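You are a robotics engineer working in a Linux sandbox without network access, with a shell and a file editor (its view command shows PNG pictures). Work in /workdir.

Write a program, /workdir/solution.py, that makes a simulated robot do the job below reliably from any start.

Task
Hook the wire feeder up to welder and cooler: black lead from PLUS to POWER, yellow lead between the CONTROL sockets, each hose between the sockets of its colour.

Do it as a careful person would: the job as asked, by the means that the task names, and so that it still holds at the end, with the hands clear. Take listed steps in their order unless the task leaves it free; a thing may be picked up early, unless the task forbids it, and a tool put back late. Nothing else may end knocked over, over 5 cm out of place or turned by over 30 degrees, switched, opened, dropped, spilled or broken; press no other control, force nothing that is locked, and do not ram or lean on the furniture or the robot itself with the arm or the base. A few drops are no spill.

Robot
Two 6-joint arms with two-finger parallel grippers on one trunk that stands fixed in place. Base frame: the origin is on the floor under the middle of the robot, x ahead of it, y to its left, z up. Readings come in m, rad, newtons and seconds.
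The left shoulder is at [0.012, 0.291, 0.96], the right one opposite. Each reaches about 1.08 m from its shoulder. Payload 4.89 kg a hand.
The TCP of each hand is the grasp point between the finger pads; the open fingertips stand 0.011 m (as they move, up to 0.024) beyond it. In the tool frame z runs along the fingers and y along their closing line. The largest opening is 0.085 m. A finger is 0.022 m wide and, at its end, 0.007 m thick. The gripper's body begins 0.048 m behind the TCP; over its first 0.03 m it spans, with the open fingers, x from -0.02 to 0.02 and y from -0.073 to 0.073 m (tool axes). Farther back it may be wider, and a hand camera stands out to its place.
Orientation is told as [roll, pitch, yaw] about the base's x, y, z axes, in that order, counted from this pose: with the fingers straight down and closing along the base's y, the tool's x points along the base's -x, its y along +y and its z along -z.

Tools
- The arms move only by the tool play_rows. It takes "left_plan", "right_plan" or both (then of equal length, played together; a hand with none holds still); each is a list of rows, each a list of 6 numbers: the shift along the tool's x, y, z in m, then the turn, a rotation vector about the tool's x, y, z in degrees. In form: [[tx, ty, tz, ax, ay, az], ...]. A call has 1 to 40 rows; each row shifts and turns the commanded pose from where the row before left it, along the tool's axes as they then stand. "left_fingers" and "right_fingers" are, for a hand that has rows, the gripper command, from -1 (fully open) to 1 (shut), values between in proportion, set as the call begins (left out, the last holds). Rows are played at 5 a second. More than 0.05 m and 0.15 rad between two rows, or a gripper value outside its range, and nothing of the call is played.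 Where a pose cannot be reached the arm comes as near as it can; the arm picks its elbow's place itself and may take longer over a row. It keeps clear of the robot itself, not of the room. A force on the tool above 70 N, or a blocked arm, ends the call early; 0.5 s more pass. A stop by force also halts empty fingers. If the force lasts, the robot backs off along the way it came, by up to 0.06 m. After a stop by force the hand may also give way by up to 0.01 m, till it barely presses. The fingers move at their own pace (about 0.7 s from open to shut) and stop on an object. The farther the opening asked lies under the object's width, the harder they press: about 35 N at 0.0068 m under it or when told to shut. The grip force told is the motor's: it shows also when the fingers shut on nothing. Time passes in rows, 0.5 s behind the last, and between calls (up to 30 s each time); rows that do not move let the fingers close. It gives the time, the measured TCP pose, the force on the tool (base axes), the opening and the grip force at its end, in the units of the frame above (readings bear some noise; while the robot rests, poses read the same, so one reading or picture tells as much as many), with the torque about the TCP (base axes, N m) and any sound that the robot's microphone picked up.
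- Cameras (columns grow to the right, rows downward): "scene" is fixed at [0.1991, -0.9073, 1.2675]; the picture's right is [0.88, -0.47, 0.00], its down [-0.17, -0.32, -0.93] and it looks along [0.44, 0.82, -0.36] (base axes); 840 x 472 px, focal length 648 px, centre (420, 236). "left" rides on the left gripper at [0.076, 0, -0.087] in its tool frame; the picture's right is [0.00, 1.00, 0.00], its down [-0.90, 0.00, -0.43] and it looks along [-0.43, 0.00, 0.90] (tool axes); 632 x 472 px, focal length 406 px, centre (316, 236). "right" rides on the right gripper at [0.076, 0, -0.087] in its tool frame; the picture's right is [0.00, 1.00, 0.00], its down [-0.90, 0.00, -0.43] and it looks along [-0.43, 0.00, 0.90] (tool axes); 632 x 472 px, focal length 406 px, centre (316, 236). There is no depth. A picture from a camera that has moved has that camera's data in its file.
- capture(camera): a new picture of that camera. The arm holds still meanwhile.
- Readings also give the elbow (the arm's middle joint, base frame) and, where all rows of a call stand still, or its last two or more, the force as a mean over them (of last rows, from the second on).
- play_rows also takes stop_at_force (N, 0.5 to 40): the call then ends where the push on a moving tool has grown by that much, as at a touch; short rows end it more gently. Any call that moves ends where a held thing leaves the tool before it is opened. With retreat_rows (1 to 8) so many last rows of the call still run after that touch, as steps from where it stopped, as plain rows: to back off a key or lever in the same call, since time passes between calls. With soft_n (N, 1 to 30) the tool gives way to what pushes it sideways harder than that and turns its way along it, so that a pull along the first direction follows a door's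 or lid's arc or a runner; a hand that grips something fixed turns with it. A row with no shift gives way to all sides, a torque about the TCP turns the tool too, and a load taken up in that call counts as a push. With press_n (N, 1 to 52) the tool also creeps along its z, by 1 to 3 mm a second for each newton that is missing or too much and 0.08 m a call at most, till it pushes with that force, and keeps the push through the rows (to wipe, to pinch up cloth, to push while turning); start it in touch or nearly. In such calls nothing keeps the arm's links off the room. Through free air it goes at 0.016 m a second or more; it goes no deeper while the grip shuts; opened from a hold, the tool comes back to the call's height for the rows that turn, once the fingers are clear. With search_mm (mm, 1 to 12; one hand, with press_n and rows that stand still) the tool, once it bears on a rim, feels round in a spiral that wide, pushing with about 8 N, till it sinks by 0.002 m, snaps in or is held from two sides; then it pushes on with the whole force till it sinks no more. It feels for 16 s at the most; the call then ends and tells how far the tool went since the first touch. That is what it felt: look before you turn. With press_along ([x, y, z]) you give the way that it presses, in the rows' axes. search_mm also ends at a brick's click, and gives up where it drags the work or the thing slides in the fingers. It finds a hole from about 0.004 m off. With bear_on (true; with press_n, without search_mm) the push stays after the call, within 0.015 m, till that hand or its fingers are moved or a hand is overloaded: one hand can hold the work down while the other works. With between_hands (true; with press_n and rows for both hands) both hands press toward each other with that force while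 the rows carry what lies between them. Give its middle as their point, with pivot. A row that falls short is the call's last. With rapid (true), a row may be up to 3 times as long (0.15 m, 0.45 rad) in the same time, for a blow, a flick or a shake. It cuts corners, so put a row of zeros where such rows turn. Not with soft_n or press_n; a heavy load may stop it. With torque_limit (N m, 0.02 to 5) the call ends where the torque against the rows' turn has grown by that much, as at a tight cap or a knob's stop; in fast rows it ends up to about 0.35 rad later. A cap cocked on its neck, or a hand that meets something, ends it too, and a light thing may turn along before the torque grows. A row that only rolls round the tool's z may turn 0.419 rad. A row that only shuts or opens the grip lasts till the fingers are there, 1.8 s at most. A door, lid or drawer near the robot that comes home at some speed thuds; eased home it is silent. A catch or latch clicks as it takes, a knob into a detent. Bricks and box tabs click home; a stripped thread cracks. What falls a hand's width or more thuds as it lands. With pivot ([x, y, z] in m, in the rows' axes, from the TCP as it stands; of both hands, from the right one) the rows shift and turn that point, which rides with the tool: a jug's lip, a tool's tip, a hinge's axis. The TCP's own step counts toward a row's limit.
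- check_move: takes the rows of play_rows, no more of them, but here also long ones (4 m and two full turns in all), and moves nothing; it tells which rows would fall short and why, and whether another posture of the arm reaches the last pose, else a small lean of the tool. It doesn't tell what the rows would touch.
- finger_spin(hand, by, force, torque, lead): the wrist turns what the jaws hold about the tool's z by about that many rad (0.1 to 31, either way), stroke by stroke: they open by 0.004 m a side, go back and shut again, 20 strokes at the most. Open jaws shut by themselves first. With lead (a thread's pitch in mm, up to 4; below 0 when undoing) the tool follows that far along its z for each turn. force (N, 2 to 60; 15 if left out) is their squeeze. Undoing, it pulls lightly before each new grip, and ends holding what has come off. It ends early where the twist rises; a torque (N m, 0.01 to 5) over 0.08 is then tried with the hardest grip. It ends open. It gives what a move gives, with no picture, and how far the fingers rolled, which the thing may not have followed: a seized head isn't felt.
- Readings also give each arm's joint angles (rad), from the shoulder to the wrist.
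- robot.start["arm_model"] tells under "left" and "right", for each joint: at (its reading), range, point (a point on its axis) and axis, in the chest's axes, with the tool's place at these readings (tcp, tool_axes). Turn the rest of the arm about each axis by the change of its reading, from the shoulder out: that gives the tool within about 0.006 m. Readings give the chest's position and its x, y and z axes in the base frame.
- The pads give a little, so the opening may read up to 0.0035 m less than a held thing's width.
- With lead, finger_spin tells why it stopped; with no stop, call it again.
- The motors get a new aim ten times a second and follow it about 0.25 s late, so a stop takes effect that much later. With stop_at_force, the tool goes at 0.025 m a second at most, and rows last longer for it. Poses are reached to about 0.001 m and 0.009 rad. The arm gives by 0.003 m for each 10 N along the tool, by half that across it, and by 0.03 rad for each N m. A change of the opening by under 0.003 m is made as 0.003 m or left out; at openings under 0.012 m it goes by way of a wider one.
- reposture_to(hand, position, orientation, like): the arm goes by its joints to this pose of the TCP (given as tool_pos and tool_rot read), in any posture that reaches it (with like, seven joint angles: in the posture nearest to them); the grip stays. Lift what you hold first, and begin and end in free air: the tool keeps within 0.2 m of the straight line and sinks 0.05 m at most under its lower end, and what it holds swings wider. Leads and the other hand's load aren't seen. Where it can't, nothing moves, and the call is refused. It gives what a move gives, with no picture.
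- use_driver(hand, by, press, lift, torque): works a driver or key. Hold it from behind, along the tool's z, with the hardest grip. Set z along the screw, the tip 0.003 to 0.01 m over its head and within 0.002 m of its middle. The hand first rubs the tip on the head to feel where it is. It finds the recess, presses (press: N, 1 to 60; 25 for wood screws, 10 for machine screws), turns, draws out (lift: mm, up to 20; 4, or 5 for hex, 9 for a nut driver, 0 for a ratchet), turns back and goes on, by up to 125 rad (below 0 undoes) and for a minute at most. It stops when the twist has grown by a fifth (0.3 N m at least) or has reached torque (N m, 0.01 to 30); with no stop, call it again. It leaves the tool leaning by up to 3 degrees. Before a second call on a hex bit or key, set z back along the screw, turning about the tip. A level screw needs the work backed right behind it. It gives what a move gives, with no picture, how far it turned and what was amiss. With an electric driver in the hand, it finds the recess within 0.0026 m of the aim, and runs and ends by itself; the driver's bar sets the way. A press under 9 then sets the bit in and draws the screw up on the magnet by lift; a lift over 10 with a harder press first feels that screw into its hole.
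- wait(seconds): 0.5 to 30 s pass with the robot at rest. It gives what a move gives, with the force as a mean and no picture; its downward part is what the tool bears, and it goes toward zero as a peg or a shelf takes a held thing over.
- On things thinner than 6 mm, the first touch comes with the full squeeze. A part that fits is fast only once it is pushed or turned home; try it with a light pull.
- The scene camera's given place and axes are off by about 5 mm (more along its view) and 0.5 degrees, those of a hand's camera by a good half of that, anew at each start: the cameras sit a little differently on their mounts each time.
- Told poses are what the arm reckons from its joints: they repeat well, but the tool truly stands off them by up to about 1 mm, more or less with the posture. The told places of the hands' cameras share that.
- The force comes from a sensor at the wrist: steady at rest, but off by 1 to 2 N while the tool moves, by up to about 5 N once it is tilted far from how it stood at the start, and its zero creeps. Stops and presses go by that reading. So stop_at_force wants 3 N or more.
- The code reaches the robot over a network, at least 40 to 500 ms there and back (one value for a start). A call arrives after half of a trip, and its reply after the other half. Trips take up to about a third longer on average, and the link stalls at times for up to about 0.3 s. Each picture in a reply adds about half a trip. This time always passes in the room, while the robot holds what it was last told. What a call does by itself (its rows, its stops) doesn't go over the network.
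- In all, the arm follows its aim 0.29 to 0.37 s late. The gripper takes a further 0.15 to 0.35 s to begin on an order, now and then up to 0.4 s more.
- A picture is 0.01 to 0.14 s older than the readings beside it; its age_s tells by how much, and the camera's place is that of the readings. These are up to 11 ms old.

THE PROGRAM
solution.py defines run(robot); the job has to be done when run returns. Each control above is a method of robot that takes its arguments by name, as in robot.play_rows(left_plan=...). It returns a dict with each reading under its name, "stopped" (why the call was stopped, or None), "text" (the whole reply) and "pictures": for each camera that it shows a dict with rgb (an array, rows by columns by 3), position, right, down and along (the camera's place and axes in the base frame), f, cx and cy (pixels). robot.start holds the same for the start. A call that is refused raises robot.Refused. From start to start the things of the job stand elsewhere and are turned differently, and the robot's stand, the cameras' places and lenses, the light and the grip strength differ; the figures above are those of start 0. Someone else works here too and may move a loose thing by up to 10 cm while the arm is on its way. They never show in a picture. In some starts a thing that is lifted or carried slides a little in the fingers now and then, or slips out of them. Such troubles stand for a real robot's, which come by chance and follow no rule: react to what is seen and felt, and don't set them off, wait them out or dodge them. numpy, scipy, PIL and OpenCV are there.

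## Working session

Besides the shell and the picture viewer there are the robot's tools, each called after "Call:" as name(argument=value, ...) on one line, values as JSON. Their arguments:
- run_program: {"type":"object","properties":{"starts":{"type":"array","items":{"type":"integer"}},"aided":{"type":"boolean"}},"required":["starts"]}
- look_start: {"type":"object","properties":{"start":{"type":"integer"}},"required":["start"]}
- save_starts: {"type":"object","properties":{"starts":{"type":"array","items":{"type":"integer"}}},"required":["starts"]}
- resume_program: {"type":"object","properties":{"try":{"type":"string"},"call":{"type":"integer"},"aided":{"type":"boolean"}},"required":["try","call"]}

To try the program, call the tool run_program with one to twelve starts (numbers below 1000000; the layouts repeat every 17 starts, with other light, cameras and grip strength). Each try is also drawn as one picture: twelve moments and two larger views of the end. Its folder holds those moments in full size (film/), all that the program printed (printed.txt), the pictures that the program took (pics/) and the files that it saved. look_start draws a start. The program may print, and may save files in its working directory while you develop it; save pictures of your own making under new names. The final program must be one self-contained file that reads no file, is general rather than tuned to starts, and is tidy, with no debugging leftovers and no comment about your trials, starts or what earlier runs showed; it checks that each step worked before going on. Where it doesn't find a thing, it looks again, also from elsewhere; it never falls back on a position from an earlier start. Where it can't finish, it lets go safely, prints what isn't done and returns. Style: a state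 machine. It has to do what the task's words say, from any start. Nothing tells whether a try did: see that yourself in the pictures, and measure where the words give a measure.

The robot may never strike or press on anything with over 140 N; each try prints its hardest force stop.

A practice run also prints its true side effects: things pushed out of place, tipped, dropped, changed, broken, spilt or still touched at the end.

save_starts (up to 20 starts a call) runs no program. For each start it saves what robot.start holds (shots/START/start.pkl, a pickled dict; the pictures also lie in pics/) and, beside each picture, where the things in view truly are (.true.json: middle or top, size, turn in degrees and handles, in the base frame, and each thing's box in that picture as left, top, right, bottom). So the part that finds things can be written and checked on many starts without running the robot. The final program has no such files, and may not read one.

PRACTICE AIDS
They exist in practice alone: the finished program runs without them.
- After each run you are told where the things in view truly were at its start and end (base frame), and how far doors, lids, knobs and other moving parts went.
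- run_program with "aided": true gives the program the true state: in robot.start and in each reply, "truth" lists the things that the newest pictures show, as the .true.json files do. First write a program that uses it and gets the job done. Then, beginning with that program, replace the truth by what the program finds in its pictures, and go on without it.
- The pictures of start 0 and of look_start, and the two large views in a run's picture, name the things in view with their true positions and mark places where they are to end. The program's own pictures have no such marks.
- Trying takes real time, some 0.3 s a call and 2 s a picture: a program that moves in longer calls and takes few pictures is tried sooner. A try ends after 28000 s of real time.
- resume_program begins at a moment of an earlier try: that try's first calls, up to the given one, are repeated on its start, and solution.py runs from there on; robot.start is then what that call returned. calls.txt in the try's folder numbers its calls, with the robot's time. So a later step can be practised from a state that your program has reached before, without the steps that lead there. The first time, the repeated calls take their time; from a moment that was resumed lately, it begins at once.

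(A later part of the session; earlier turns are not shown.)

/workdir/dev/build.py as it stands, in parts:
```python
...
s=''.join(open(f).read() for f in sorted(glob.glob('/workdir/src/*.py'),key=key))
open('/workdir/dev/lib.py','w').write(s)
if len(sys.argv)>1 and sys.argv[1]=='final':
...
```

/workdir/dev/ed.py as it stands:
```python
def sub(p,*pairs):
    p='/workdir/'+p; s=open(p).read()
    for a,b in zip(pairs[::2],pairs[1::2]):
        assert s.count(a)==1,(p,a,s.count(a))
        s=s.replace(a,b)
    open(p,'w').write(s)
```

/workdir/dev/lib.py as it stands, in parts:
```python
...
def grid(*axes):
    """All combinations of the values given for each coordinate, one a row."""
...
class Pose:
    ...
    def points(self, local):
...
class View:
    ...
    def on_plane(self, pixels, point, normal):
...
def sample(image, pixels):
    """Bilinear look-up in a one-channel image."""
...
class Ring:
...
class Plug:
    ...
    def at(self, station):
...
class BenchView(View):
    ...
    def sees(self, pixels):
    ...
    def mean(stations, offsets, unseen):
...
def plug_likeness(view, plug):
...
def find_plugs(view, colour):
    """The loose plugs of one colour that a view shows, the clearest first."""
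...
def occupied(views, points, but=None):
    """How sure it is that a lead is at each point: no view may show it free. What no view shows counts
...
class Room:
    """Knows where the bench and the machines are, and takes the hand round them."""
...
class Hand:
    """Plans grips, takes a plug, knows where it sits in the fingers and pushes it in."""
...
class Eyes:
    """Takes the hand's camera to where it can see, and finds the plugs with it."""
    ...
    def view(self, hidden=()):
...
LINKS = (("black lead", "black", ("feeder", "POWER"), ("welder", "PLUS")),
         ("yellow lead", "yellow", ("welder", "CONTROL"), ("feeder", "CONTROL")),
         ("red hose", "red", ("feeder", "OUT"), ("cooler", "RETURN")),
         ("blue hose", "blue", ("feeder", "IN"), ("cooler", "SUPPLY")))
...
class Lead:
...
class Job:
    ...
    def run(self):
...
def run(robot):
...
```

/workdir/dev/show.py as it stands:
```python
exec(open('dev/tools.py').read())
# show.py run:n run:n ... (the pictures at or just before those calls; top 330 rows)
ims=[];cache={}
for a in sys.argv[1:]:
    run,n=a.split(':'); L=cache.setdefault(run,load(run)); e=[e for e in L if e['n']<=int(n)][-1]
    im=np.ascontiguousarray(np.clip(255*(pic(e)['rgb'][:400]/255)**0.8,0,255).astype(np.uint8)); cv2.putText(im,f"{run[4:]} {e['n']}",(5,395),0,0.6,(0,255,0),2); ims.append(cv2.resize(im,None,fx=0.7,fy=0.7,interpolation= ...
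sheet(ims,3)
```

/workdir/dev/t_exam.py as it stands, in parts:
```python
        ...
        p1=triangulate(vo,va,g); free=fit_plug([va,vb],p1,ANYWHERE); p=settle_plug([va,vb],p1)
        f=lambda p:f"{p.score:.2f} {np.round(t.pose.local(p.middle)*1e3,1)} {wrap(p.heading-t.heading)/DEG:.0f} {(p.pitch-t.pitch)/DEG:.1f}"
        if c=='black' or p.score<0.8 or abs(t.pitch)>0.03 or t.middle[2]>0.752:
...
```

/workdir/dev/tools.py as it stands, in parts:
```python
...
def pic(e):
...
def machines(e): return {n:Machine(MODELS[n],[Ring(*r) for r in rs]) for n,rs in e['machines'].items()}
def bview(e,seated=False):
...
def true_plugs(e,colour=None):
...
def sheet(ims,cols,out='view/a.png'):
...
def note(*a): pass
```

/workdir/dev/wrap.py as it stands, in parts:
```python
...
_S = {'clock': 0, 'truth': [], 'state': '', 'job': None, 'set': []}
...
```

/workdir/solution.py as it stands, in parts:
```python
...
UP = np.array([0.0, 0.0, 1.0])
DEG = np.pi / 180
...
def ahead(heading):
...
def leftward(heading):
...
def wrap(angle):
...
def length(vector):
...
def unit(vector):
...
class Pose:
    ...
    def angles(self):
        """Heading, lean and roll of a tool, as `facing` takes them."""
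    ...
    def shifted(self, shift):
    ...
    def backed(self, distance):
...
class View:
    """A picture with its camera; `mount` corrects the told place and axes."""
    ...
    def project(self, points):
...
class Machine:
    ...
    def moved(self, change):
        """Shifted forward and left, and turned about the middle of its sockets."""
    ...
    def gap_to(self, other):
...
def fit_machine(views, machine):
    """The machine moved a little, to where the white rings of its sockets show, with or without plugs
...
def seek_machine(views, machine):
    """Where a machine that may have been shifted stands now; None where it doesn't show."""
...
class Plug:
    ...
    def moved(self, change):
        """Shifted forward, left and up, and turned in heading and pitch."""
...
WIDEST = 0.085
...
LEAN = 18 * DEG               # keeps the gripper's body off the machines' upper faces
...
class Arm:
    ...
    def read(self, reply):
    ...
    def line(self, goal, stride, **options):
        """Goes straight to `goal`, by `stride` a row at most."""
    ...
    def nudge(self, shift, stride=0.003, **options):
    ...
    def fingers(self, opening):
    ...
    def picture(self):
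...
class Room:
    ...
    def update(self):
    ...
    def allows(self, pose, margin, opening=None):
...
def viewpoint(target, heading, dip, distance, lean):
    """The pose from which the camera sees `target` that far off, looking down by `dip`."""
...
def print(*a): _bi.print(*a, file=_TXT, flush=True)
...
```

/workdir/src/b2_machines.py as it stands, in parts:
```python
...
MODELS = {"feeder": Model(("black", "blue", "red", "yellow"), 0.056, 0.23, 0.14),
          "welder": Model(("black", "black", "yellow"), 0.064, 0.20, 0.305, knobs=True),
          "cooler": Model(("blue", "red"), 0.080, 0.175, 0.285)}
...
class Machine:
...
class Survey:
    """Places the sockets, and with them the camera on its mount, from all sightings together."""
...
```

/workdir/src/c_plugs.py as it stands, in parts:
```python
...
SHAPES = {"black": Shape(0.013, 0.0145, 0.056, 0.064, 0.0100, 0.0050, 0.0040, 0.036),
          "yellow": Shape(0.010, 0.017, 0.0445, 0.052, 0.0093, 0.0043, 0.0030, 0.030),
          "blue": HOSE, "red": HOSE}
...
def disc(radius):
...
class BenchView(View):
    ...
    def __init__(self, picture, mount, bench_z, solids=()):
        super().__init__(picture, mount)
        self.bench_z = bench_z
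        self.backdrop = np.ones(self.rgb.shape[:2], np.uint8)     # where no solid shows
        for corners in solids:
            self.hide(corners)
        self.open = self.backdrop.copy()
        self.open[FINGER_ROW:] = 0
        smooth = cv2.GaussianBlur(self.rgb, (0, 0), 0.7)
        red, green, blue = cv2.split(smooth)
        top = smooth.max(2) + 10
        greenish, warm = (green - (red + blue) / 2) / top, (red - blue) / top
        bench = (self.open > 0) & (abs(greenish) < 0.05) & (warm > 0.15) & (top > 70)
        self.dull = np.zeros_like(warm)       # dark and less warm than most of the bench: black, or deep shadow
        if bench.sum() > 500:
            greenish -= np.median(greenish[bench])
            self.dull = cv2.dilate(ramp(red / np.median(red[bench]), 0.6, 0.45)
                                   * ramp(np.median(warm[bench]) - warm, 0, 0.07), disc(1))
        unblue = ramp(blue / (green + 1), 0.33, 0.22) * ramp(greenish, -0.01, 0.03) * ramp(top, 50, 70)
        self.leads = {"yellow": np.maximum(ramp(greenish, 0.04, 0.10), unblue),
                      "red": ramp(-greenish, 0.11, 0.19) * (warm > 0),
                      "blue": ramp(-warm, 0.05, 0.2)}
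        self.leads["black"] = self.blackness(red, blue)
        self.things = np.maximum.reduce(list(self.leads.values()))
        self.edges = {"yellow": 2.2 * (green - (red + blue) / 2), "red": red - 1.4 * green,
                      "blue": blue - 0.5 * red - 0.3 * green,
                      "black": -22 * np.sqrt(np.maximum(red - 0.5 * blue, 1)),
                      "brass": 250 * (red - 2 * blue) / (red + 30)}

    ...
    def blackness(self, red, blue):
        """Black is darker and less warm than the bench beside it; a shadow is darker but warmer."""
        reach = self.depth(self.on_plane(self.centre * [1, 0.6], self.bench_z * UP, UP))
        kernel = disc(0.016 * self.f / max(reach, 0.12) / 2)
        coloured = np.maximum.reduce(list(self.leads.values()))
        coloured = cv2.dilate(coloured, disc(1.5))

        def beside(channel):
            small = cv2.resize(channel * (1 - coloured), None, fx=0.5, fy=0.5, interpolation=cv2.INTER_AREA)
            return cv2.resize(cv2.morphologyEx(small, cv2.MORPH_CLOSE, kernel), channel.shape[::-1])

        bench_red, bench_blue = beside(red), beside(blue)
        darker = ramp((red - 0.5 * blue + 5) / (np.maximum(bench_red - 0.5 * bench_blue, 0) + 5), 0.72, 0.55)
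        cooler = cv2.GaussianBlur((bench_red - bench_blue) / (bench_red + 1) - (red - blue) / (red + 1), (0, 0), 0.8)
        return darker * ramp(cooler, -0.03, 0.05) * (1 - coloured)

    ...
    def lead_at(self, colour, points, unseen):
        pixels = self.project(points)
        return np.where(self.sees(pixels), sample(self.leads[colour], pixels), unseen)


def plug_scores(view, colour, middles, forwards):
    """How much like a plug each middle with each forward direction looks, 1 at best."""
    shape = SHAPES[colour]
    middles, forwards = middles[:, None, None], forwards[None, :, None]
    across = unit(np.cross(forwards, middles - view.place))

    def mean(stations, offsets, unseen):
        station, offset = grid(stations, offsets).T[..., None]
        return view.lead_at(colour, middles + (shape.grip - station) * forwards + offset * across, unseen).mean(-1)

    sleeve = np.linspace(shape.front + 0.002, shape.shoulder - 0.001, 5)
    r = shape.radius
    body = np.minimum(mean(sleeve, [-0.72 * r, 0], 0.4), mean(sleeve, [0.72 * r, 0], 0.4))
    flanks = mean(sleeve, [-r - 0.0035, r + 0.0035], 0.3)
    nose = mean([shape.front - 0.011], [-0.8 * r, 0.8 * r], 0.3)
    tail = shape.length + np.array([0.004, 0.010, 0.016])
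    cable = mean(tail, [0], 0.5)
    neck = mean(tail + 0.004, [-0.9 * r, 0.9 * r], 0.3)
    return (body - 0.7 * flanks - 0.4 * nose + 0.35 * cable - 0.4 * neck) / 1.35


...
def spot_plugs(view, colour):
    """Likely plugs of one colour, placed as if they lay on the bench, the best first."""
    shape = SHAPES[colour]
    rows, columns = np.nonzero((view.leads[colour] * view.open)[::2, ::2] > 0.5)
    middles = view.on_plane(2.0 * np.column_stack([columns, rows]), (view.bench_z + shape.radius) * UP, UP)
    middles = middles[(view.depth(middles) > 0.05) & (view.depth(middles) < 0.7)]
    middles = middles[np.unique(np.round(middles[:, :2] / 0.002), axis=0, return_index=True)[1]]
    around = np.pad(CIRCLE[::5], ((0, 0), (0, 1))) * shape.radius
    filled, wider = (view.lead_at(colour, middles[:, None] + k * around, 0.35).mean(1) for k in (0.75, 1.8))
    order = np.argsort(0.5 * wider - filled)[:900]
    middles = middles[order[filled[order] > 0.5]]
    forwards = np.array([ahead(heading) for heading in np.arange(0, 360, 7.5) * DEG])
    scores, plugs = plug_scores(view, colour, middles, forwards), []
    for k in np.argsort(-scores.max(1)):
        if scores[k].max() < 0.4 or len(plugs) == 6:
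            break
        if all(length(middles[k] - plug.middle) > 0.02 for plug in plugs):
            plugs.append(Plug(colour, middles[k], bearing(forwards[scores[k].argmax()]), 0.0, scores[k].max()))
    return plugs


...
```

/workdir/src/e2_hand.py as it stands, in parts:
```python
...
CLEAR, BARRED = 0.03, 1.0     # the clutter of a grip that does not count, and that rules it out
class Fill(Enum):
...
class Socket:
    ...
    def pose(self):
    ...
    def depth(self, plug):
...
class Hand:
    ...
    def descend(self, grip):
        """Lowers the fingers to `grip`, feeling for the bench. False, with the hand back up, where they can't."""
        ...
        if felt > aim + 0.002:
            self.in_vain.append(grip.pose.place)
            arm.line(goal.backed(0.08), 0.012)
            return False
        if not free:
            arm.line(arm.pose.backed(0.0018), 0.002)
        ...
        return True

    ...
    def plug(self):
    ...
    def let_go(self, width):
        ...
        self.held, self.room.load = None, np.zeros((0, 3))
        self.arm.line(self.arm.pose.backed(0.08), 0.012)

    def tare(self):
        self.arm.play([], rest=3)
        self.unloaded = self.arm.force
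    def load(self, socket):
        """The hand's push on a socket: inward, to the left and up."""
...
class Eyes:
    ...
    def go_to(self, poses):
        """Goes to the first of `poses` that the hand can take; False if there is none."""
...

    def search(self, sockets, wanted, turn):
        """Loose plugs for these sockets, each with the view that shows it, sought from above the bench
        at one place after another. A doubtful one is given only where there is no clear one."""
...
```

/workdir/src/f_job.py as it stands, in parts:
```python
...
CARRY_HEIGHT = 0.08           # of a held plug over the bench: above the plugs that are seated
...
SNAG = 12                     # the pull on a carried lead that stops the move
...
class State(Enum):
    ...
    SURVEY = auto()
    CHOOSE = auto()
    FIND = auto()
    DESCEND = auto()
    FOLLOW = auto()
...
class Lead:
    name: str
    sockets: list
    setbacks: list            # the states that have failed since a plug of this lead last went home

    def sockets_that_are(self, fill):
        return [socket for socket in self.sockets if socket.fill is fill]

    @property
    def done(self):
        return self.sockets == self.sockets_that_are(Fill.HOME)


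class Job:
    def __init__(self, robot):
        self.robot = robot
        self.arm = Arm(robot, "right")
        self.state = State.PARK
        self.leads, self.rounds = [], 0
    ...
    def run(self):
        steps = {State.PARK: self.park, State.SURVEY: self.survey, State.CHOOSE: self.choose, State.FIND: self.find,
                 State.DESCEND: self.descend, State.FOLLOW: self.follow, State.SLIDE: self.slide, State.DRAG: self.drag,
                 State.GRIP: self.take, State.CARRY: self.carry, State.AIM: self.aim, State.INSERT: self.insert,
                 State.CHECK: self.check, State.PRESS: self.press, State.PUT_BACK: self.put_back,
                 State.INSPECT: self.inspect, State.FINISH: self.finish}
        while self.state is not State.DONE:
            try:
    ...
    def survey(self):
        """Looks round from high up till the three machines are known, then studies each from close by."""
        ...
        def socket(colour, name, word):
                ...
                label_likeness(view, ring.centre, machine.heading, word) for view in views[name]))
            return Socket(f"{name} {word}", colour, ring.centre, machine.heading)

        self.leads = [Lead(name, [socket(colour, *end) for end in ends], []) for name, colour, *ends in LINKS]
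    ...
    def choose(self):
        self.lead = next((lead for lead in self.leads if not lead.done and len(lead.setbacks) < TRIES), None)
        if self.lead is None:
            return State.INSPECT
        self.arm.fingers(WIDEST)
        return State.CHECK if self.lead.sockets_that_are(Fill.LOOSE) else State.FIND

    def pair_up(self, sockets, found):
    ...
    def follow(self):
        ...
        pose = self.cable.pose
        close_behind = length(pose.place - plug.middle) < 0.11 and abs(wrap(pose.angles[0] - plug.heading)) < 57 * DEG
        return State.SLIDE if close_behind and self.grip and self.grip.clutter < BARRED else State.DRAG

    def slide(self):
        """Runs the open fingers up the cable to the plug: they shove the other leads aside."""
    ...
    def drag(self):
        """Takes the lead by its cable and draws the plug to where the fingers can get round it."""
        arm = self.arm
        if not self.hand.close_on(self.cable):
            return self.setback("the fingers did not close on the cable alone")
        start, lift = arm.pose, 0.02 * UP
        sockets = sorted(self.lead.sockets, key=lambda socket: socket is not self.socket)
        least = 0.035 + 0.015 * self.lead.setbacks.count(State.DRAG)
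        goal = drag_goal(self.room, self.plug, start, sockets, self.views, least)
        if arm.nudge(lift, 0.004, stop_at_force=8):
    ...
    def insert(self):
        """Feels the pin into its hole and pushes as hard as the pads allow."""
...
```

```bash
cd /workdir && cat > /tmp/e3.py <<'EOF'
import sys; sys.path.insert(0,'/workdir/dev')
from ed import sub
sub('src/e2_hand.py',
"""    name: str
    colour: str
    centre: np.ndarray
    heading: float
    fill: Fill = Fill.EMPTY

    @property
    def shape(self):
""",
"""    name: str
    colour: str
    machine: Machine
    index: int                # among the machine's rings
    fill: Fill = Fill.EMPTY

    @property
    def centre(self):
        return self.machine.rings[self.index].centre

    @property
    def heading(self):
        return self.machine.heading

    @property
    def shape(self):
""",
"""            self.in_vain.append(grip.pose.place)
            arm.line(goal.backed(0.08), 0.012)
            return False
""",
"""            self.in_vain.append(grip.pose.place)
            self.withdraw()
            return False
""",
"""        self.arm.line(self.arm.pose.backed(0.08), 0.012)

    def tare(self):
""",
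"""        self.withdraw()

    def withdraw(self):
        \"\"\"Takes the empty hand up out of the leads' reach. A lead that hangs on the fingers would drag its
        machines along, so the hand gives it slack till it drops off.\"\"\"
        arm, free, top = self.arm, self.arm.force, self.arm.pose.backed(0.15)
        for _ in range(8):
            if arm.line(top, 0.005, stop_at_force=5):
                return
            slack = 0.015 * unit((arm.force - free) * [1, 1, 0] + 1.5 * ahead(self.room.heading))
            note("hooked", arm.force - free, float(length(top.place - arm.pose.place)))
            if self.room.allows(arm.pose.shifted(slack), 0.005):
                arm.nudge(slack, 0.005)
                top = top.shifted(slack)

    def tare(self):
""",
"""    def search(self, sockets, wanted, turn):
""",
"""    def locate(self, machine):
        \"\"\"Looks whether a machine still stands where it did; one that doesn't is measured anew.\"\"\"
        views = []
        for turn in (0, 25, -25):
            if self.go_to(viewpoint(machine.centre, machine.heading + turn * DEG, 40 * DEG, distance, 30 * DEG)
                          for distance in (0.3, 0.35)):
                views.append(View(self.arm.picture(), self.survey.mount))
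                seen = seek_machine(views, machine)
                note("locate", len(machine.rings), seen and float(seen.gap_to(machine)))
                if seen and len(views) == 1 and seen.gap_to(machine) < 0.0015:
                    return
                if seen:
                    machine.rings = seen.rings
                    self.room.update()

    def search(self, sockets, wanted, turn):
""")
sub('src/f_job.py',
"""    CHOOSE = auto()
""","""    CHOOSE = auto()
    LOCATE = auto()
""",
"""        steps = {State.PARK: self.park, State.SURVEY: self.survey, State.CHOOSE: self.choose, State.FIND: self.find,
                 State.DESCEND: self.descend, State.FOLLOW: self.follow, State.SLIDE: self.slide, State.DRAG: self.drag,
                 State.GRIP: self.take, State.CARRY: self.carry, State.AIM: self.aim, State.INSERT: self.insert,
                 State.CHECK: self.check, State.PRESS: self.press, State.PUT_BACK: self.put_back,
                 State.INSPECT: self.inspect, State.FINISH: self.finish}
""",
"""        steps = {State.PARK: self.park, State.SURVEY: self.survey, State.CHOOSE: self.choose, State.LOCATE: self.locate,
                 State.FIND: self.find, State.DESCEND: self.descend, State.FOLLOW: self.follow, State.SLIDE: self.slide,
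                 State.DRAG: self.drag, State.GRIP: self.take, State.CARRY: self.carry, State.AIM: self.aim,
                 State.INSERT: self.insert, State.CHECK: self.check, State.PRESS: self.press,
                 State.PUT_BACK: self.put_back, State.INSPECT: self.inspect, State.FINISH: self.finish}
""",
"""            return Socket(f"{name} {word}", colour, ring.centre, machine.heading)
""",
"""            return Socket(f"{name} {word}", colour, machine, machine.rings.index(ring))
""",
"""        if self.lead is None:
            return State.INSPECT
        self.arm.fingers(WIDEST)
        return State.CHECK""",
"""        return State.LOCATE if self.lead else State.INSPECT

    def locate(self):
        \"\"\"Makes sure where the lead's two machines stand.\"\"\"
        self.arm.fingers(WIDEST)
        for socket in sorted(self.lead.sockets, key=lambda socket: length(socket.centre - self.arm.pose.place)):
            self.eyes.locate(socket.machine)
        return State.CHECK""",
"""        close_behind = length(pose.place - plug.middle) < 0.11 and abs(wrap(pose.angles[0] - plug.heading)) < 57 * DEG
        return State.SLIDE if close_behind and self.grip and self.grip.clutter < BARRED else State.DRAG
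""",
"""        close_behind = length(pose.place - plug.middle) < 0.11 and abs(wrap(pose.angles[0] - plug.heading)) < 57 * DEG
        promising = self.grip and self.grip.clutter < BARRED and not {State.SLIDE, State.GRIP} & set(self.lead.setbacks)
        return State.SLIDE if close_behind and promising else State.DRAG
""",
"""        arm = self.arm
        rise = self.room.bench_z + CARRY_HEIGHT - self.hand.plug.middle[2]
        if (arm.line(arm.pose.backed(rise / np.cos(LEAN)), 0.005, stop_at_force=SNAG)
""",
"""        arm = self.arm
        rise = self.room.bench_z + CARRY_HEIGHT - self.hand.plug.middle[2]
        lifted = arm.pose.shifted(rise * UP)
        if not self.room.allows(lifted, 0.05):
            lifted = arm.pose.backed(rise / np.cos(LEAN))
        if (arm.line(lifted, 0.005, stop_at_force=SNAG)
""",
"""        self.arm.fingers(WIDEST)
        for socket in sorted(self.sockets, key=lambda socket: socket.centre @ leftward(self.room.heading)):
""",
"""        left = leftward(self.room.heading)
        self.arm.fingers(WIDEST)
        for machine in sorted(self.room.machines.values(), key=lambda machine: -machine.centre @ left):
            self.eyes.locate(machine)
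        for socket in sorted(self.sockets, key=lambda socket: socket.centre @ left):
""")
EOF
python3 /tmp/e3.py && python3 dev/build.py final && python3 dev/lint.py solution.py
cat > dev/t_locate.py <<'EOF'
exec(open('/workdir/dev/tools.py').read())
rng=np.random.default_rng(0); near=[]; far=[]; T=[]
for d in sorted(glob.glob('runs/012_*'))+sorted(glob.glob('runs/011_*')):
    L=load(d[5:]); ref=[e for e in L if e['state']=='find'][0]; M=machines(ref)
    for e in L:
        if e['state']!='survey': continue
        v=View(pic(e),Pose(*ref['mount']))
        for n,m in M.items():
            px=v.project(m.centre); ray=unit(m.centre-v.place)
            if abs(px[0]-316)<15 and abs(px[1]-200)<25 and v.depth(m.centre)<0.35 and abs(-ray[2]-np.sin(42*DEG))<0.05:
                s=fit_machine([v],m); near.append(s.gap_to(m)*1e3 if s else -1)
                if rng.random()<0.3:
                    c=np.r_[rng.uniform(-.07,.07,2),rng.uniform(-15,15)*DEG]*rng.choice([.1,.4,1]); t=time.time()
                    s=seek_machine([v],m.moved(c)); T.append(time.time()-t); far.append(round(s.gap_to(m)*1e3,1) if s else None)
                    if not s or s.gap_to(m)>0.0015: print(d,n,e['n'],c.round(3),far[-1])
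print(len(near),np.percentile(near,[0,50,90,100]).round(2)); print(far,np.max(T))
EOF
python3 dev/t_locate.py
```

```text
1686 lines
undefined set()
once ['__matmul__']
stored never read set()
132 [0.01 0.17 0.34 1.02]
[np.float64(0.2), np.float64(0.2), np.float64(0.1), np.float64(0.1), np.float64(0.2), np.float64(0.1), np.float64(0.3), np.float64(0.1), np.float64(0.3), np.float64(0.2), np.float64(0.5), np.float64(0.3), np.float64(0.2), np.float64(0.4), np.float64(0.4), np.float64(0.1), np.float64(0.4), np.float64(0.3), np.float64(0.1), np.float64(0.3), np.float64(0.1), np.float64(0.1), np.float64(0.2), np.float64(0.1), np.float64(0.2), np.float64(0.2), np.float64(0.2), np.float64(0.1), np.float64(0.1), np.float64(0.1), np.float64(0.3), np.float64(0.1), np.float64(0.1), np.float64(0.1), np.float64(0.2)] 1.5222620964050293
```

```bash
cd /workdir && cat > dev/resume.py <<'EOF'
# resume.py run call [statement]: dev build that goes on from CHOOSE with what that run knew at that call
import pickle,sys,subprocess,numpy as np
L=pickle.load(open(f'/workdir/runs/{sys.argv[1]}/log.pkl','rb')); e=[e for e in L if e['n']<=int(sys.argv[2])][-1]
M={n:[(c,p.tolist(),float(h)) for c,p,h in r] for n,r in e['machines'].items()}
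S=[(n,c,p.tolist(),bool(f)) for n,c,p,h,f in e['plugged']]
code=f'''
_init0 = Job.__init__
def _init(j, robot):
    _init0(j, robot)
    M = {{n: Machine(MODELS[n], [Ring(c, np.array(p), h) for c, p, h in r]) for n, r in {M}.items()}}
    survey = Survey(); survey.mount = Pose(np.array({e['mount'][0].tolist()}), np.array({e['mount'][1].tolist()}))
    j.room = Room(j.arm, M); j.eyes, j.hand = Eyes(j.room, survey), Hand(j.room)
    S = []
    for n, c, p, f in {S}:
        m = M[n.split()[0]]
        S.append(Socket(n, c, m, int(np.argmin([length(r.centre - p) for r in m.rings])), Fill.HOME if f else Fill.EMPTY))
    j.leads = [Lead(l[0], S[2 * k:2 * k + 2], []) for k, l in enumerate(LINKS)]
    j.room.sockets = j.sockets; j.state = State.CHOOSE; _S['job'] = j
    {sys.argv[3] if len(sys.argv)>3 else 'pass'}
Job.__init__ = _init
'''
subprocess.run(['python3','/workdir/dev/build.py',code])
EOF
python3 dev/resume.py 012_start46 297 "j.hand.withdraw(); _bi.print(j.arm.force, j.arm.pose.place)"
```

```text
1796 lines
```

Call:
resume_program(try="012_start46", call=297, aided=true)

```text
start 46: the program ran to its end; ended at 1489 s after 413 calls; force stops 0; side effects: none; picture: runs/015_start46/film.png
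truly, at the start (base frame, m): black lead middle [0.477, -0.119, 0.746]; black plug middle [0.543, -0.009, 0.75], turned -59.0 degrees; black plug middle [0.605, -0.112, 0.75], turned -59.0 degrees; yellow lead middle [0.68, -0.239, 0.744]; yellow plug middle [0.736, -0.125, 0.749], turned -55.0 degrees; yellow plug middle [0.805, -0.224, 0.749], turned -55.0 degrees; blue hose middle [0.727, -0.29, 0.747]; blue plug middle [0.777, -0.173, 0.748], turned -51.0 degrees; blue plug middle [0.852, -0.266, 0.748], turned -51.0 degrees; red hose middle [0.862, -0.419, 0.745]; red plug middle [0.938, -0.316, 0.748], turned -65.0 degrees; red plug middle [0.989, -0.425, 0.748], turned -65.0 degrees; welder middle [0.721, 0.173, 0.891], turned -41.0 degrees
truly, at the end (base frame, m): black lead middle [0.597, -0.073, 0.77]; black plug middle [0.62, 0.057, 0.786], turned -41.0 degrees; black plug middle [0.729, -0.045, 0.785], turned -49.0 degrees; yellow lead middle [0.639, -0.111, 0.773]; yellow plug middle [0.67, 0.017, 0.785], turned -41.0 degrees; yellow plug middle [0.767, -0.086, 0.785], turned -49.0 degrees; blue hose middle [0.786, -0.255, 0.772]; blue plug middle [0.807, -0.126, 0.786], turned -49.0 degrees; blue plug middle [0.927, -0.248, 0.786], turned -49.0 degrees; red hose middle [0.833, -0.31, 0.773]; red plug middle [0.844, -0.169, 0.786], turned -47.0 degrees; red plug middle [0.981, -0.307, 0.786], turned -49.0 degrees; welder middle [0.721, 0.173, 0.891], turned -41.0 degrees; wire feeder middle [0.9, -0.008, 0.808], turned -49.0 degrees
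[-0.8  0.6  0.8] [ 0.7552 -0.3036  0.909 ]
RESULT [] blu:DRAG blu:INSERT blu:FIND blu:FIND blu:DRAG blu:FIND blu:FIND blu:DRAG blu:FIND blu:FIND blu:FOLLOW blu:FIND blu:FIND blu:DRAG rounds 2 clock 1489
```

```bash
cd /workdir && grep -v -E "\] (push|pair_up|roll|neck|opening|touch)" runs/015_start46/log.txt | sed -E 's/, /,/g; s/^ +//' | cut -c1-150 | head -120
```

```text
[1] hooked [2.0,1.9,-0.9] 121.3
[6] locate 2 0.1
[8] locate 4 0.5
[8] t=627 locate -> FIND
[10] search blue sc 1.00 at [-186,-27,8] c.SUPPLY h -18 p -0 err [-0.5,0.8,-0.1] h -0.0 p 0.0; blue sc 0.87 at [-150,47,8] c.SUPPLY h -32 p -0 err [-1
[14] likeness 0.9628739 blue sc 0.81 at [-150,47,8] c.SUPPLY h -32 p 0 err [-0.9,0.4,-0.1] h 0.3 p 0.0
[14] plug_grip grip open 22 lean 18 clutter 1.05
[14] t=638 find -> FOLLOW
[18] cable grip open 19 lean 22 clutter 0.00 52.9
[26] t=661 follow -> DRAG
[27] drag 1000.0 [-146.3,-119.1] [30.0,80.0,0.0] 395.8
blue hose: the plug had to be drawn out
[32] t=681 drag -> CHOOSE
[35] locate 4 0.6
[37] locate 2 0.0
[37] t=689 locate -> FIND
[39] search blue sc 1.00 at [-183,-29,8] c.SUPPLY h -29 p -0 err [-0.9,1.0,-0.1] h 0.5 p 0.0; blue sc 1.00 at [-108,-22,8] f.IN h -0 p -0 err [0.2,1.4
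[43] likeness 1.0 blue sc 1.00 at [-108,-23,8] f.IN h -0 p 0 err [0.5,0.8,-0.2] h 0.1 p 0.0
[43] plug_grip grip open 28 lean 18 clutter 0.00
[43] t=700 find -> DESCEND
[51] t=715 descend -> GRIP
[52] t=717 take -> CARRY
[54] t=723 carry -> AIM
[55] hold sc 0.99 d [-0.3,0.8,-1.0] dp -0.3 err [-0.3,0.6,0.2] h 0.2 p 0.0 sc 1.00 d [1.4,0.9,-2.2] dp 1.4 err [1.3,0.7,-1.0] h 0.2 p 0.0
[60] t=734 aim -> INSERT
[65] stop: stopped in row 3 (right hand): it sank and bears again,or is held fro heard: None 
[66] search 8.5 [-0.1,0.5,0.6]
blue hose: not yet latched at feeder IN
[76] t=775 insert -> CHOOSE
[79] locate 4 0.5
[81] locate 2 0.3
[81] t=783 locate -> CHECK
[85] socket feeder IN -4.9 blue sc 1.00 at [-23,1,43] f.IN h -1 p 3 err [0.2,1.0,-1.2] h 0.2 p 4.0
[85] t=790 check -> PRESS
[99] stop: None heard: snap 
[103] t=830 press -> CHOOSE
[106] locate 4 0.2
[108] locate 2 0.5
[108] t=837 locate -> FIND
[116] search blue sc 0.92 at [-314,-69,8] c.SUPPLY h 4 p 0 err [-30.3,-149.8,-0.1] h 61.6 p 0.0
[120] likeness 0.05185186 blue sc 0.00 at [-315,-71,8] c.SUPPLY h 6 p -0 err [-28.6,-151.5,-0.1] h 63.8 p 0.0
blue hose: the plug did not show at a close look
[120] t=861 find -> CHOOSE
[123] locate 2 0.3
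[125] locate 4 0.5
[125] t=869 locate -> FIND
[133] search blue sc 0.85 at [-406,-8,8] f.IN h -105 p -0 err [-285.0,-107.5,-0.1] h -48.1 p 0.0
[137] likeness 0.0 blue sc 0.00 at [-407,-2,13] f.IN h -99 p -10 err [-290.4,-105.6,4.7] h -42.2 p 0.0
blue hose: the plug did not show at a close look
[137] t=897 find -> FOLLOW
[141] cable grip open 19 lean 6 clutter 0.00 201.5
[148] t=919 follow -> DRAG
blue hose: the fingers did not close on the cable alone
[151] t=930 drag -> CHOOSE
[154] locate 4 0.6
[156] locate 2 0.2
[156] t=940 locate -> FIND
[164] search blue sc 0.91 at [-314,-68,8] c.SUPPLY h 4 p 0 err [-30.8,-149.6,-0.1] h 61.7 p 0.0
[168] likeness 0.0 blue sc 0.00 at [-335,-61,41] c.SUPPLY h 2 p -1 err [-47.9,-163.2,32.9] h 60.0 p 0.0
blue hose: the plug did not show at a close look
[168] t=963 find -> CHOOSE
[171] locate 2 0.2
[173] locate 4 0.3
[173] t=972 locate -> FIND
[181] search blue sc 0.82 at [-406,-6,8] f.IN h -106 p -0 err [-286.1,-107.3,-0.1] h -48.7 p 0.0
[185] likeness 0.0 blue sc 0.00 at [-407,-5,8] f.IN h -117 p -0 err [-287.1,-106.6,-0.1] h -59.9 p 0.0
blue hose: the plug did not show at a close look
[185] t=996 find -> FOLLOW
[189] cable grip open 19 lean 6 clutter 0.00 216.9
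[196] t=1020 follow -> DRAG
blue hose: the fingers did not close on the cable alone
[199] t=1030 drag -> CHOOSE
[202] locate 4 0.4
[204] locate 2 0.2
[204] t=1041 locate -> FIND
[212] search blue sc 0.95 at [-315,-70,8] c.SUPPLY h 2 p 0 err [-30.0,-150.3,-0.1] h 60.4 p 0.0
[216] likeness 0.3555555 blue sc 0.00 at [-335,-61,45] c.SUPPLY h 5 p 34 err [-48.6,-163.3,36.8] h 62.6 p 0.0
blue hose: the plug did not show at a close look
[216] t=1064 find -> CHOOSE
[219] locate 2 0.1
[221] locate 4 0.3
[221] t=1073 locate -> FIND
[229] search blue sc 0.85 at [-319,27,8] f.IN h 3 p 0 err [-267.0,-15.4,-0.1] h 60.6 p 0.0
[233] likeness 0.007228277 blue sc 0.05 at [-322,24,12] f.IN h -0 p 8 err [-265.3,-19.6,3.9] h 56.7 p 0.0
blue hose: the plug did not show at a close look
[233] t=1097 find -> FOLLOW
[237] cable None None
blue hose: no place to take the cable
[237] t=1103 follow -> CHOOSE
[240] locate 3 0.5
[242] locate 4 0.4
[244] locate 2 0.1
[248] socket cooler RETURN -0.6 red sc 1.00 at [-19,1,46] c.RETURN h -1 p 0 err [-1.4,1.2,0.1] h 0.1 p 0.0
[254] socket cooler SUPPLY -1.6 blue sc 0.13 at [-20,1,44] c.SUPPLY h -0 p 1 err [66.8,137.1,36.4] h 57.6 p 0.0
[258] socket feeder OUT -0.7 red sc 1.00 at [-19,0,45] f.OUT h 2 p 1 err [-0.1,1.3,-0.6] h -0.2 p 1.0
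[262] socket feeder IN -0.3 blue sc 1.00 at [-18,0,46] f.IN h -0 p -0 err [-0.1,1.1,0.1] h -0.1 p 0.0
[266] socket feeder CONTROL -0.8 yellow sc 1.00 at [-21,1,45] f.CONTROL h -1 p 1 err [-0.9,0.8,0.7] h 0.1 p 1.0
[270] socket feeder POWER 0.7 black sc 1.00 at [-22,0,45] f.POWER h -0 p 1 err [-0.6,0.7,-0.3] h 0.0 p 2.0
[274] socket welder CONTROL -1.0 yellow sc 1.00 at [-21,0,45] w.CONTROL h 0 p 1 err [-0.9,0.8,0.5] h 0.4 p 2.0
[278] socket welder PLUS 0.5 black sc 1.00 at [-22,0,46] w.PLUS h 0 p 0 err [0.2,0.8,-0.2] h 0.3 p 1.0
[278] t=1196 inspect -> CHOOSE
[281] locate 4 0.2
[283] locate 2 0.2
[283] t=1205 locate -> FIND
[291] search blue sc 0.93 at [-314,-68,8] c.SUPPLY h 4 p 0 err [-31.1,-148.9,-0.1] h 61.5 p 0.0
[295] likeness 0.5555556 blue sc 0.00 at [-340,-56,56] c.SUPPLY h -52 p -34 err [-55.4,-164.7,47.8] h 5.4 p 0.0
blue hose: the plug did not show at a close look
[295] t=1228 find -> CHOOSE
[298] locate 2 0.1
[300] locate 4 0.6
[300] t=1236 locate -> FIND
[308] search blue sc 0.88 at [-365,23,8] f.IN h -175 p -0 err [-288.0,-56.6,-0.1] h -118.3 p 0.0
[312] likeness 0.0 blue sc 0.00 at [-365,23,8] f.IN h -175 p 0 err [-288.1,-56.6,-0.1] h -118.3 p 0.0
blue hose: the plug did not show at a close look
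[312] t=1262 find -> FOLLOW
[316] cable grip open 19 lean 6 clutter 0.00 173.9
[324] t=1288 follow -> DRAG
[325] drag 0.0 [-364.7,212.3] [40.0,0.0,0.0] 535.9
blue hose: the plug had to be drawn out
[330] t=1306 drag -> CHOOSE
```

```bash
cd /workdir && python3 dev/show.py 015_start46:110 015_start46:112 015_start46:114 015_start46:116 015_start46:120 015_start46:133 015_start46:137 015_start46:141 015_start46:316;  grep -v -E "\] (push|pair_up|roll|neck|opening|touch|locate)" runs/015_start46/log.txt | sed -E 's/, /,/g; s/^ +//' | cut -c1-130 | sed -n '92,112p'
```

```text
[324] t=1288 follow -> DRAG
[325] drag 0.0 [-364.7,212.3] [40.0,0.0,0.0] 535.9
blue hose: the plug had to be drawn out
[330] t=1306 drag -> CHOOSE
[335] t=1314 locate -> FIND
[337] search blue sc 1.00 at [-59,23,8] c.SUPPLY h -18 p 0 err [-0.3,0.5,-0.1] h 0.4 p 0.0
[341] likeness 1.0 blue sc 1.00 at [-59,23,8] c.SUPPLY h -18 p 0 err [-0.1,0.7,-0.2] h 0.1 p 0.0
[341] plug_grip grip open 28 lean 18 clutter 0.00
[341] t=1329 find -> DESCEND
[349] t=1344 descend -> GRIP
[350] t=1346 take -> CARRY
[352] t=1354 carry -> AIM
[353] hold sc 0.99 d [-0.2,-0.2,-0.8] dp -0.2 err [-0.6,0.6,-0.4] h -0.2 p 0.0 sc 0.97 d [2.4,-0.1,-2.6] dp 2.5 err [2.0,0.7,-2.3]
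[357] t=1363 aim -> INSERT
[369] stop: None heard: snap 
[372] t=1395 insert -> CHOOSE
[383] socket cooler RETURN -0.6 red sc 1.00 at [-19,1,46] c.RETURN h -1 p 0 err [-1.5,1.4,0.2] h -0.2 p 1.0
[387] socket cooler SUPPLY -0.9 blue sc 1.00 at [-19,1,46] c.SUPPLY h -1 p -0 err [-1.0,1.1,0.2] h 0.2 p 0.0
[391] socket feeder OUT -0.8 red sc 1.00 at [-19,-1,46] f.OUT h 2 p 0 err [-0.2,1.1,-0.4] h -0.2 p 0.0
[395] socket feeder IN -0.1 blue sc 1.00 at [-18,0,46] f.IN h 0 p -0 err [0.0,0.7,0.1] h 0.2 p 0.0
[399] socket feeder CONTROL -0.7 yellow sc 1.00 at [-21,0,45] f.CONTROL h -1 p 1 err [-0.7,0.7,0.5] h -1.0 p 2.0
```

View /workdir/view/a.png

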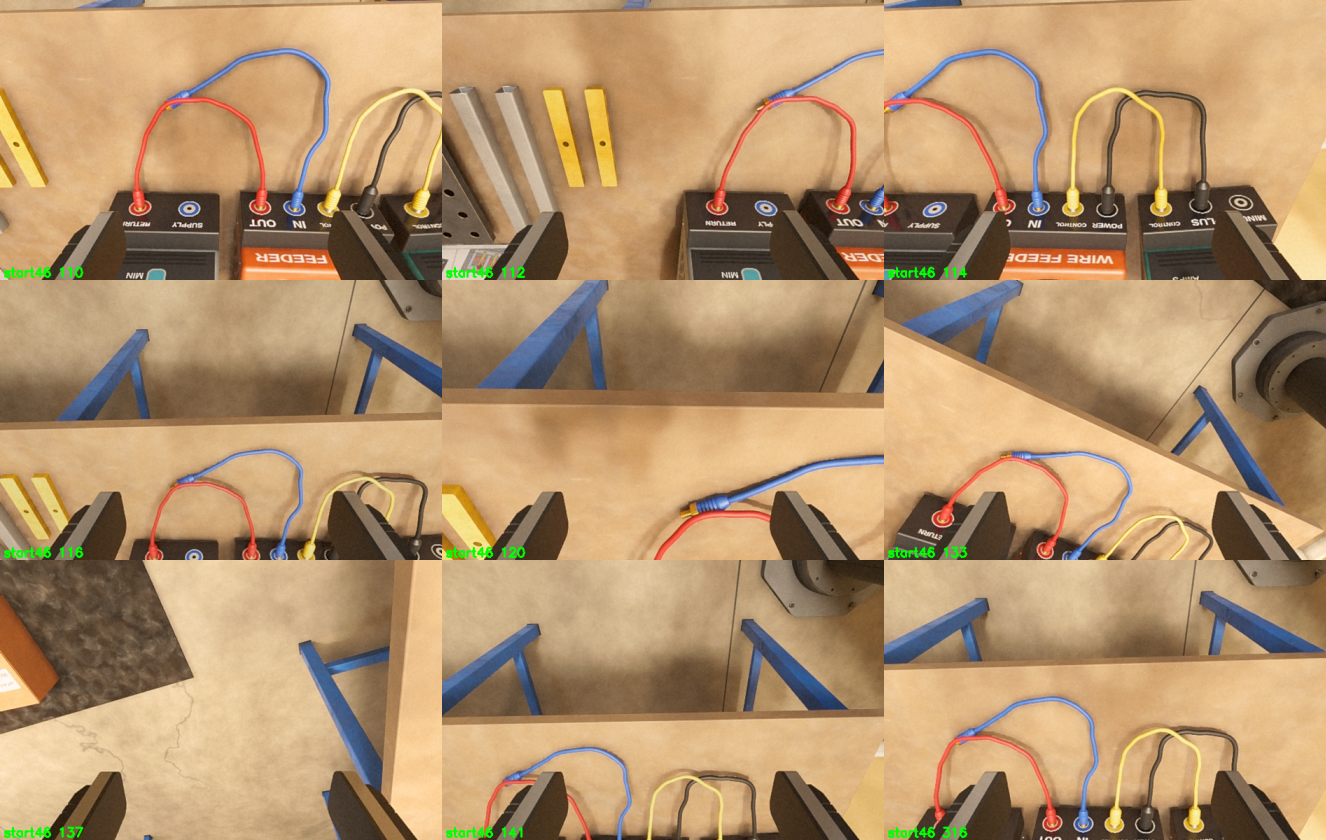

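```bash
cd /workdir && cat > dev/t_hidden.py <<'EOF'
exec(open('/workdir/dev/tools.py').read())
L=load('015_start46')
for lo,hi in((109,116),(126,133),(205,212),(222,229)):
    E=[e for e in L if lo<=e['n']<=hi]; V=[bview(e,True) for e in E]
    T=[p for e in E for p in true_plugs(e,'blue') if p.middle[2]<0.77][0]
    for e,v in zip(E,V):
        P=find_plugs(v,'blue')
        print(e['n'],'true likeness %.2f'%plug_likeness(v,T),[(round(float(p.score),2),int(length(p.middle-T.middle)*1e3),round(float(occupied(V,p.at(np.linspace(p.shape.front,p.shape.length,8))).mean()),1)) for p in P[:5]])
EOF
python3 dev/t_hidden.py
```

```text
110 true likeness 0.47 [(0.35, 158, 0.0), (0.34, 225, 0.0), (0.31, 119, 0.0), (0.29, 234, 0.0), (0.26, 210, 0.0)]
112 true likeness 0.35 [(0.58, 8, 0.9), (0.37, 35, 0.0), (0.34, 96, 0.0), (0.3, 220, 0.0), (0.29, 72, 0.0)]
114 true likeness 0.46 [(0.41, 202, 0.0), (0.39, 207, 0.0), (0.32, 203, 0.1), (0.28, 124, 0.0), (0.27, 19, 0.6)]
116 true likeness 0.20 [(0.92, 152, 1.0), (0.82, 335, 1.0), (0.81, 315, 1.0), (0.78, 199, 1.0), (0.78, 353, 1.0)]
127 true likeness 0.46 [(0.41, 222, 0.0), (0.39, 14, 0.9), (0.38, 231, 0.0), (0.34, 106, 0.0), (0.28, 35, 0.1)]
129 true likeness 0.36 [(0.38, 15, 0.8), (0.35, 99, 0.1), (0.34, 113, 0.0), (0.29, 42, 0.3), (0.15, 158, 0.0)]
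131 true likeness 0.09 [(0.4, 207, 0.0), (0.37, 224, 0.0), (0.36, 212, 0.0), (0.3, 205, 0.0), (0.25, 194, 0.2)]
133 true likeness 0.50 [(0.85, 304, 1.0), (0.85, 292, 0.0), (0.84, 172, 0.4), (0.81, 281, 0.0), (0.61, 1, 0.8)]
206 true likeness 0.47 [(0.4, 216, 0.0), (0.35, 226, 0.0), (0.28, 24, 0.5), (0.26, 125, 0.0), (0.26, 143, 0.0)]
208 true likeness 0.36 [(0.63, 3, 0.9), (0.35, 98, 0.1), (0.33, 220, 0.0), (0.28, 70, 0.0), (0.27, 45, 0.2)]
210 true likeness 0.42 [(0.4, 206, 0.0), (0.35, 200, 0.0), (0.34, 148, 0.0), (0.31, 202, 0.1), (0.3, 122, 0.0)]
212 true likeness 0.20 [(0.95, 153, 1.0), (0.86, 337, 1.0), (0.83, 201, 1.0), (0.79, 317, 1.0), (0.79, 353, 1.0)]
223 true likeness 0.48 [(0.4, 222, 0.0), (0.38, 220, 0.0), (0.34, 107, 0.0), (0.32, 19, 0.6), (0.3, 37, 0.1)]
225 true likeness 0.35 [(0.44, 30, 0.3), (0.36, 105, 0.0), (0.33, 17, 0.7), (0.31, 72, 0.2), (0.27, 128, 0.0)]
227 true likeness 0.09 [(0.42, 207, 0.0), (0.38, 223, 0.4), (0.34, 213, 0.0), (0.31, 205, 0.0), (0.21, 195, 0.2)]
229 true likeness 0.47 [(0.85, 267, 0.0), (0.84, 306, 1.0), (0.84, 172, 0.4), (0.83, 293, 0.0), (0.8, 281, 0.0)]
```

```bash
cd /workdir && cat > dev/t_search.py <<'EOF'
exec(open('/workdir/dev/tools.py').read())
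from multiprocessing import Pool
cv2.setNumThreads(1)
def one(d):
    out=[]
    for e in load(d):
        if e['state']!='find' or (d=='012_start46' and e['n']>300): continue
        v=bview(e,True)
        if v.place[2]<1.04: continue
        T=[p for p in true_plugs(e,e['colour']) if p.middle[2]<0.775 and v.sees(v.project(p.at(np.array([0,.06])))).all()]
        A=[p for p in true_plugs(e,e['colour'])]
        P=find_plugs(v,e['colour'])
        for t in T: out.append((d,e['n'],e['colour'],'T',max([p.score for p in P if length((p.middle-t.middle)[:2])<0.015 and abs(wrap(p.heading-t.heading))<0.5],default=0)))
        out.append((d,e['n'],e['colour'],'F',max([p.score for p in P if all(length((p.middle-t.middle)[:2])>0.03 for t in A)],default=0)))
    return out
runs=[d[5:] for a in('011','012','015') for d in sorted(glob.glob(f'runs/{a}_*'))]
R=sum(Pool(os.cpu_count()).map(one,runs),[])
pickle.dump(R,open(f'/tmp/search_{sys.argv[1]}.pkl','wb'))
for k in 'TF':
    s=np.array([r[4] for r in R if r[3]==k]); print(k,len(s),np.histogram(s,[-1,.3,.45,.55,.65,.72,.85,2])[0])
print('weak true',[(r[0][9:],r[1],r[2][:3],round(float(r[4]),2)) for r in R if r[3]=='T' and r[4]<0.6 and r[0][:3]!='015'][:20])
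print('015 true',[round(float(r[4]),2) for r in R if r[3]=='T' and r[0][:3]=='015'])
print('strong false',[(r[0][2:3]+r[0][9:],r[1],r[2][:3],round(float(r[4]),2)) for r in R if r[3]=='F' and r[4]>0.55][:30])
EOF
nproc; time OMP_NUM_THREADS=1 OPENBLAS_NUM_THREADS=1 python3 dev/t_search.py old
```

```text
2
T 327 [ 13   2   2   4   1  15 290]
F 245 [ 82 115  27   7   4   3   7]
weak true [('26', 304, 'blu', 0.0)]
015 true [0.87, 1.0, 1.0, 1.0, 0.0, 0.58, 0.39, 0.0, 0.61, 0.0, 0.46, 0.0, 0.43, 0.61, 0.0, 0.63, 0.0, 0.0, 0.0, 0.0, 0.0, 0.0, 0.48, 0.0, 1.0]
strong false [('119', 181, 'red', 0.59), ('119', 248, 'red', 0.59), ('124', 349, 'blu', 0.67), ('125', 197, 'red', 0.55), ('125', 275, 'blu', 0.7), ('125', 318, 'blu', 0.66), ('126', 341, 'blu', 0.62), ('130', 301, 'blu', 0.82), ('130', 364, 'blu', 0.81), ('240', 225, 'red', 0.63), ('241', 350, 'blu', 0.57), ('245', 251, 'blu', 0.66), ('245', 287, 'blu', 0.58), ('546', 116, 'blu', 0.92), ('546', 133, 'blu', 0.85), ('546', 164, 'blu', 0.91), ('546', 181, 'blu', 0.82), ('546', 212, 'blu', 0.95), ('546', 229, 'blu', 0.85), ('546', 291, 'blu', 0.93), ('546', 308, 'blu', 0.88)]
real	0m37.659s
user	1m6.356s
sys	0m1.627s
```

```bash
cd /workdir && cat > /tmp/e4.py <<'EOF'
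import sys; sys.path.insert(0,'/workdir/dev')
from ed import sub
sub('src/c_plugs.py',
"""        return np.where(self.sees(pixels), sample(self.leads[colour], pixels), unseen)
""",
"""        return np.where(self.sees(pixels), sample(self.leads[colour], pixels), unseen)

    def lead_share(self, colour, points, unseen):
        \"\"\"The share of these points that show a lead; those behind other leads count for little.\"\"\"
        pixels = self.project(points)
        covered = (sample(self.things - self.leads[colour], pixels) * self.sees(pixels)).mean(-1)
        return self.lead_at(colour, points, unseen).mean(-1) / (1 - 0.75 * covered)

    def bulky(self, colour):
        \"\"\"Where things of a lead's colour show that are too thick for a cable and too long for a plug.\"\"\"
        radius = 0.7 * SHAPES[colour].radius * self.scale
        thick = cv2.morphologyEx((self.leads[colour] * self.open > 0.5).astype(np.uint8), cv2.MORPH_OPEN, disc(radius))
        _, labels, boxes, _ = cv2.connectedComponentsWithStats(thick)
        too_long = length(boxes[:, 2:4]) > 0.11 * self.scale
        return cv2.dilate(thick * too_long[labels], disc(radius)) > 0
""",
"""        self.bench_z = bench_z
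""",
"""        self.bench_z = bench_z
        reach = self.depth(self.on_plane(self.centre * [1, 0.6], bench_z * UP, UP))
        self.scale = self.f / max(reach, 0.12)                    # pixels to a metre of the bench
""",
"""        reach = self.depth(self.on_plane(self.centre * [1, 0.6], self.bench_z * UP, UP))
        kernel = disc(0.016 * self.f / max(reach, 0.12) / 2)
""",
"""        kernel = disc(0.008 * self.scale)
""",
"""    def mean(stations, offsets, unseen):
        station, offset = grid(stations, offsets).T[..., None]
        return view.lead_at(colour, middles + (shape.grip - station) * forwards + offset * across, unseen).mean(-1)

    sleeve = np.linspace(shape.front + 0.002, shape.shoulder - 0.001, 5)
    r = shape.radius
    body = np.minimum(mean(sleeve, [-0.72 * r, 0], 0.4), mean(sleeve, [0.72 * r, 0], 0.4))
    flanks = mean(sleeve, [-r - 0.0035, r + 0.0035], 0.3)
    nose = mean([shape.front - 0.011], [-0.8 * r, 0.8 * r], 0.3)
    tail = shape.length + np.array([0.004, 0.010, 0.016])
    cable = mean(tail, [0], 0.5)
    neck = mean(tail + 0.004, [-0.9 * r, 0.9 * r], 0.3)
    return (body - 0.7 * flanks - 0.4 * nose + 0.35 * cable - 0.4 * neck) / 1.35
""",
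"""    def points(stations, offsets):
        station, offset = grid(stations, offsets).T[..., None]
        return middles + (shape.grip - station) * forwards + offset * across

    sleeve, r = np.linspace(shape.front + 0.002, shape.shoulder - 0.001, 5), shape.radius
    tail = shape.length + np.array([0.004, 0.010, 0.016])
    body = np.minimum(*(view.lead_share(colour, points(sleeve, [side * r, 0]), 0.4) for side in (-0.72, 0.72)))
    cable = view.lead_share(colour, points(tail, [0]), 0.5)
    flanks, nose, neck = (view.lead_at(colour, points(stations, [-offset, offset]), 0.3).mean(-1)
                          for stations, offset in ((sleeve, r + 0.0035), ([shape.front - 0.011], 0.8 * r),
                                                   (tail + 0.004, 0.9 * r)))
    return (body - 0.7 * flanks - 0.4 * nose + 0.35 * cable - 0.4 * neck) / 1.35
""",
"""    rows, columns = np.nonzero((view.leads[colour] * view.open)[::2, ::2] > 0.5)
""",
"""    rows, columns = np.nonzero((view.leads[colour] * view.open * ~view.bulky(colour))[::2, ::2] > 0.5)
""",
"""    filled, wider = (view.lead_at(colour, middles[:, None] + k * around, 0.35).mean(1) for k in (0.75, 1.8))
""",
"""    filled, wider = (view.lead_share(colour, middles[:, None] + k * around, 0.35) for k in (0.75, 1.8))
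""")
EOF
python3 /tmp/e4.py; OMP_NUM_THREADS=1 OPENBLAS_NUM_THREADS=1 python3 dev/t_search.py new
```

```text
T 327 [  0   0   0   1  12  22 292]
F 245 [ 78 111  32  10   4   4   6]
weak true []
015 true [0.92, 1.0, 1.0, 1.0, 0.77, 0.69, 0.71, 0.7, 0.73, 0.79, 0.72, 0.71, 0.65, 0.71, 0.79, 0.7, 0.69, 0.67, 0.73, 0.79, 0.66, 0.65, 0.68, 0.74, 1.0]
strong false [('119', 181, 'red', 0.59), ('119', 248, 'red', 0.61), ('124', 349, 'blu', 0.67), ('125', 197, 'red', 0.57), ('125', 275, 'blu', 0.7), ('126', 341, 'blu', 0.62), ('129', 226, 'red', 0.57), ('129', 263, 'blu', 0.56), ('130', 301, 'blu', 0.82), ('130', 364, 'blu', 0.81), ('240', 225, 'red', 0.68), ('241', 350, 'blu', 0.57), ('242', 333, 'blu', 0.59), ('245', 251, 'blu', 0.69), ('245', 287, 'blu', 0.58), ('250', 339, 'blu', 0.61), ('546', 116, 'blu', 0.92), ('546', 133, 'blu', 0.83), ('546', 164, 'blu', 0.91), ('546', 181, 'blu', 0.84), ('546', 212, 'blu', 0.95), ('546', 229, 'blu', 0.85), ('546', 291, 'blu', 0.93), ('546', 308, 'blu', 0.86)]
```

```bash
cd /workdir && cat > /tmp/v.py <<'EOF'
exec(open('/workdir/dev/tools.py').read())
ims=[]
for run,n in(('015_start46',116),('015_start46',133),('011_start30',301),('011_start25',275),('012_start40',225),('012_start45',251)):
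    e=[e for e in load(run) if e['n']==n][0]; v=bview(e,True); im=np.ascontiguousarray(v.rgb.astype(np.uint8))
    im[v.bulky(e['colour'])]=(255,0,255)
    for p in find_plugs(v,e['colour']):
        if p.score>0.55:
            a,b=v.project(p.at(np.array([0,p.shape.length]))).astype(int); cv2.arrowedLine(im,tuple(b.tolist()),tuple(a.tolist()),(0,255,0),1); cv2.putText(im,f'{p.score:.2f}',tuple((b+[8,12]).tolist()),0,0.5,(0,0,0),1)
    ims.append(im[:300])
sheet(ims,2)
EOF
python3 /tmp/v.py
```

```text
(no output)
```

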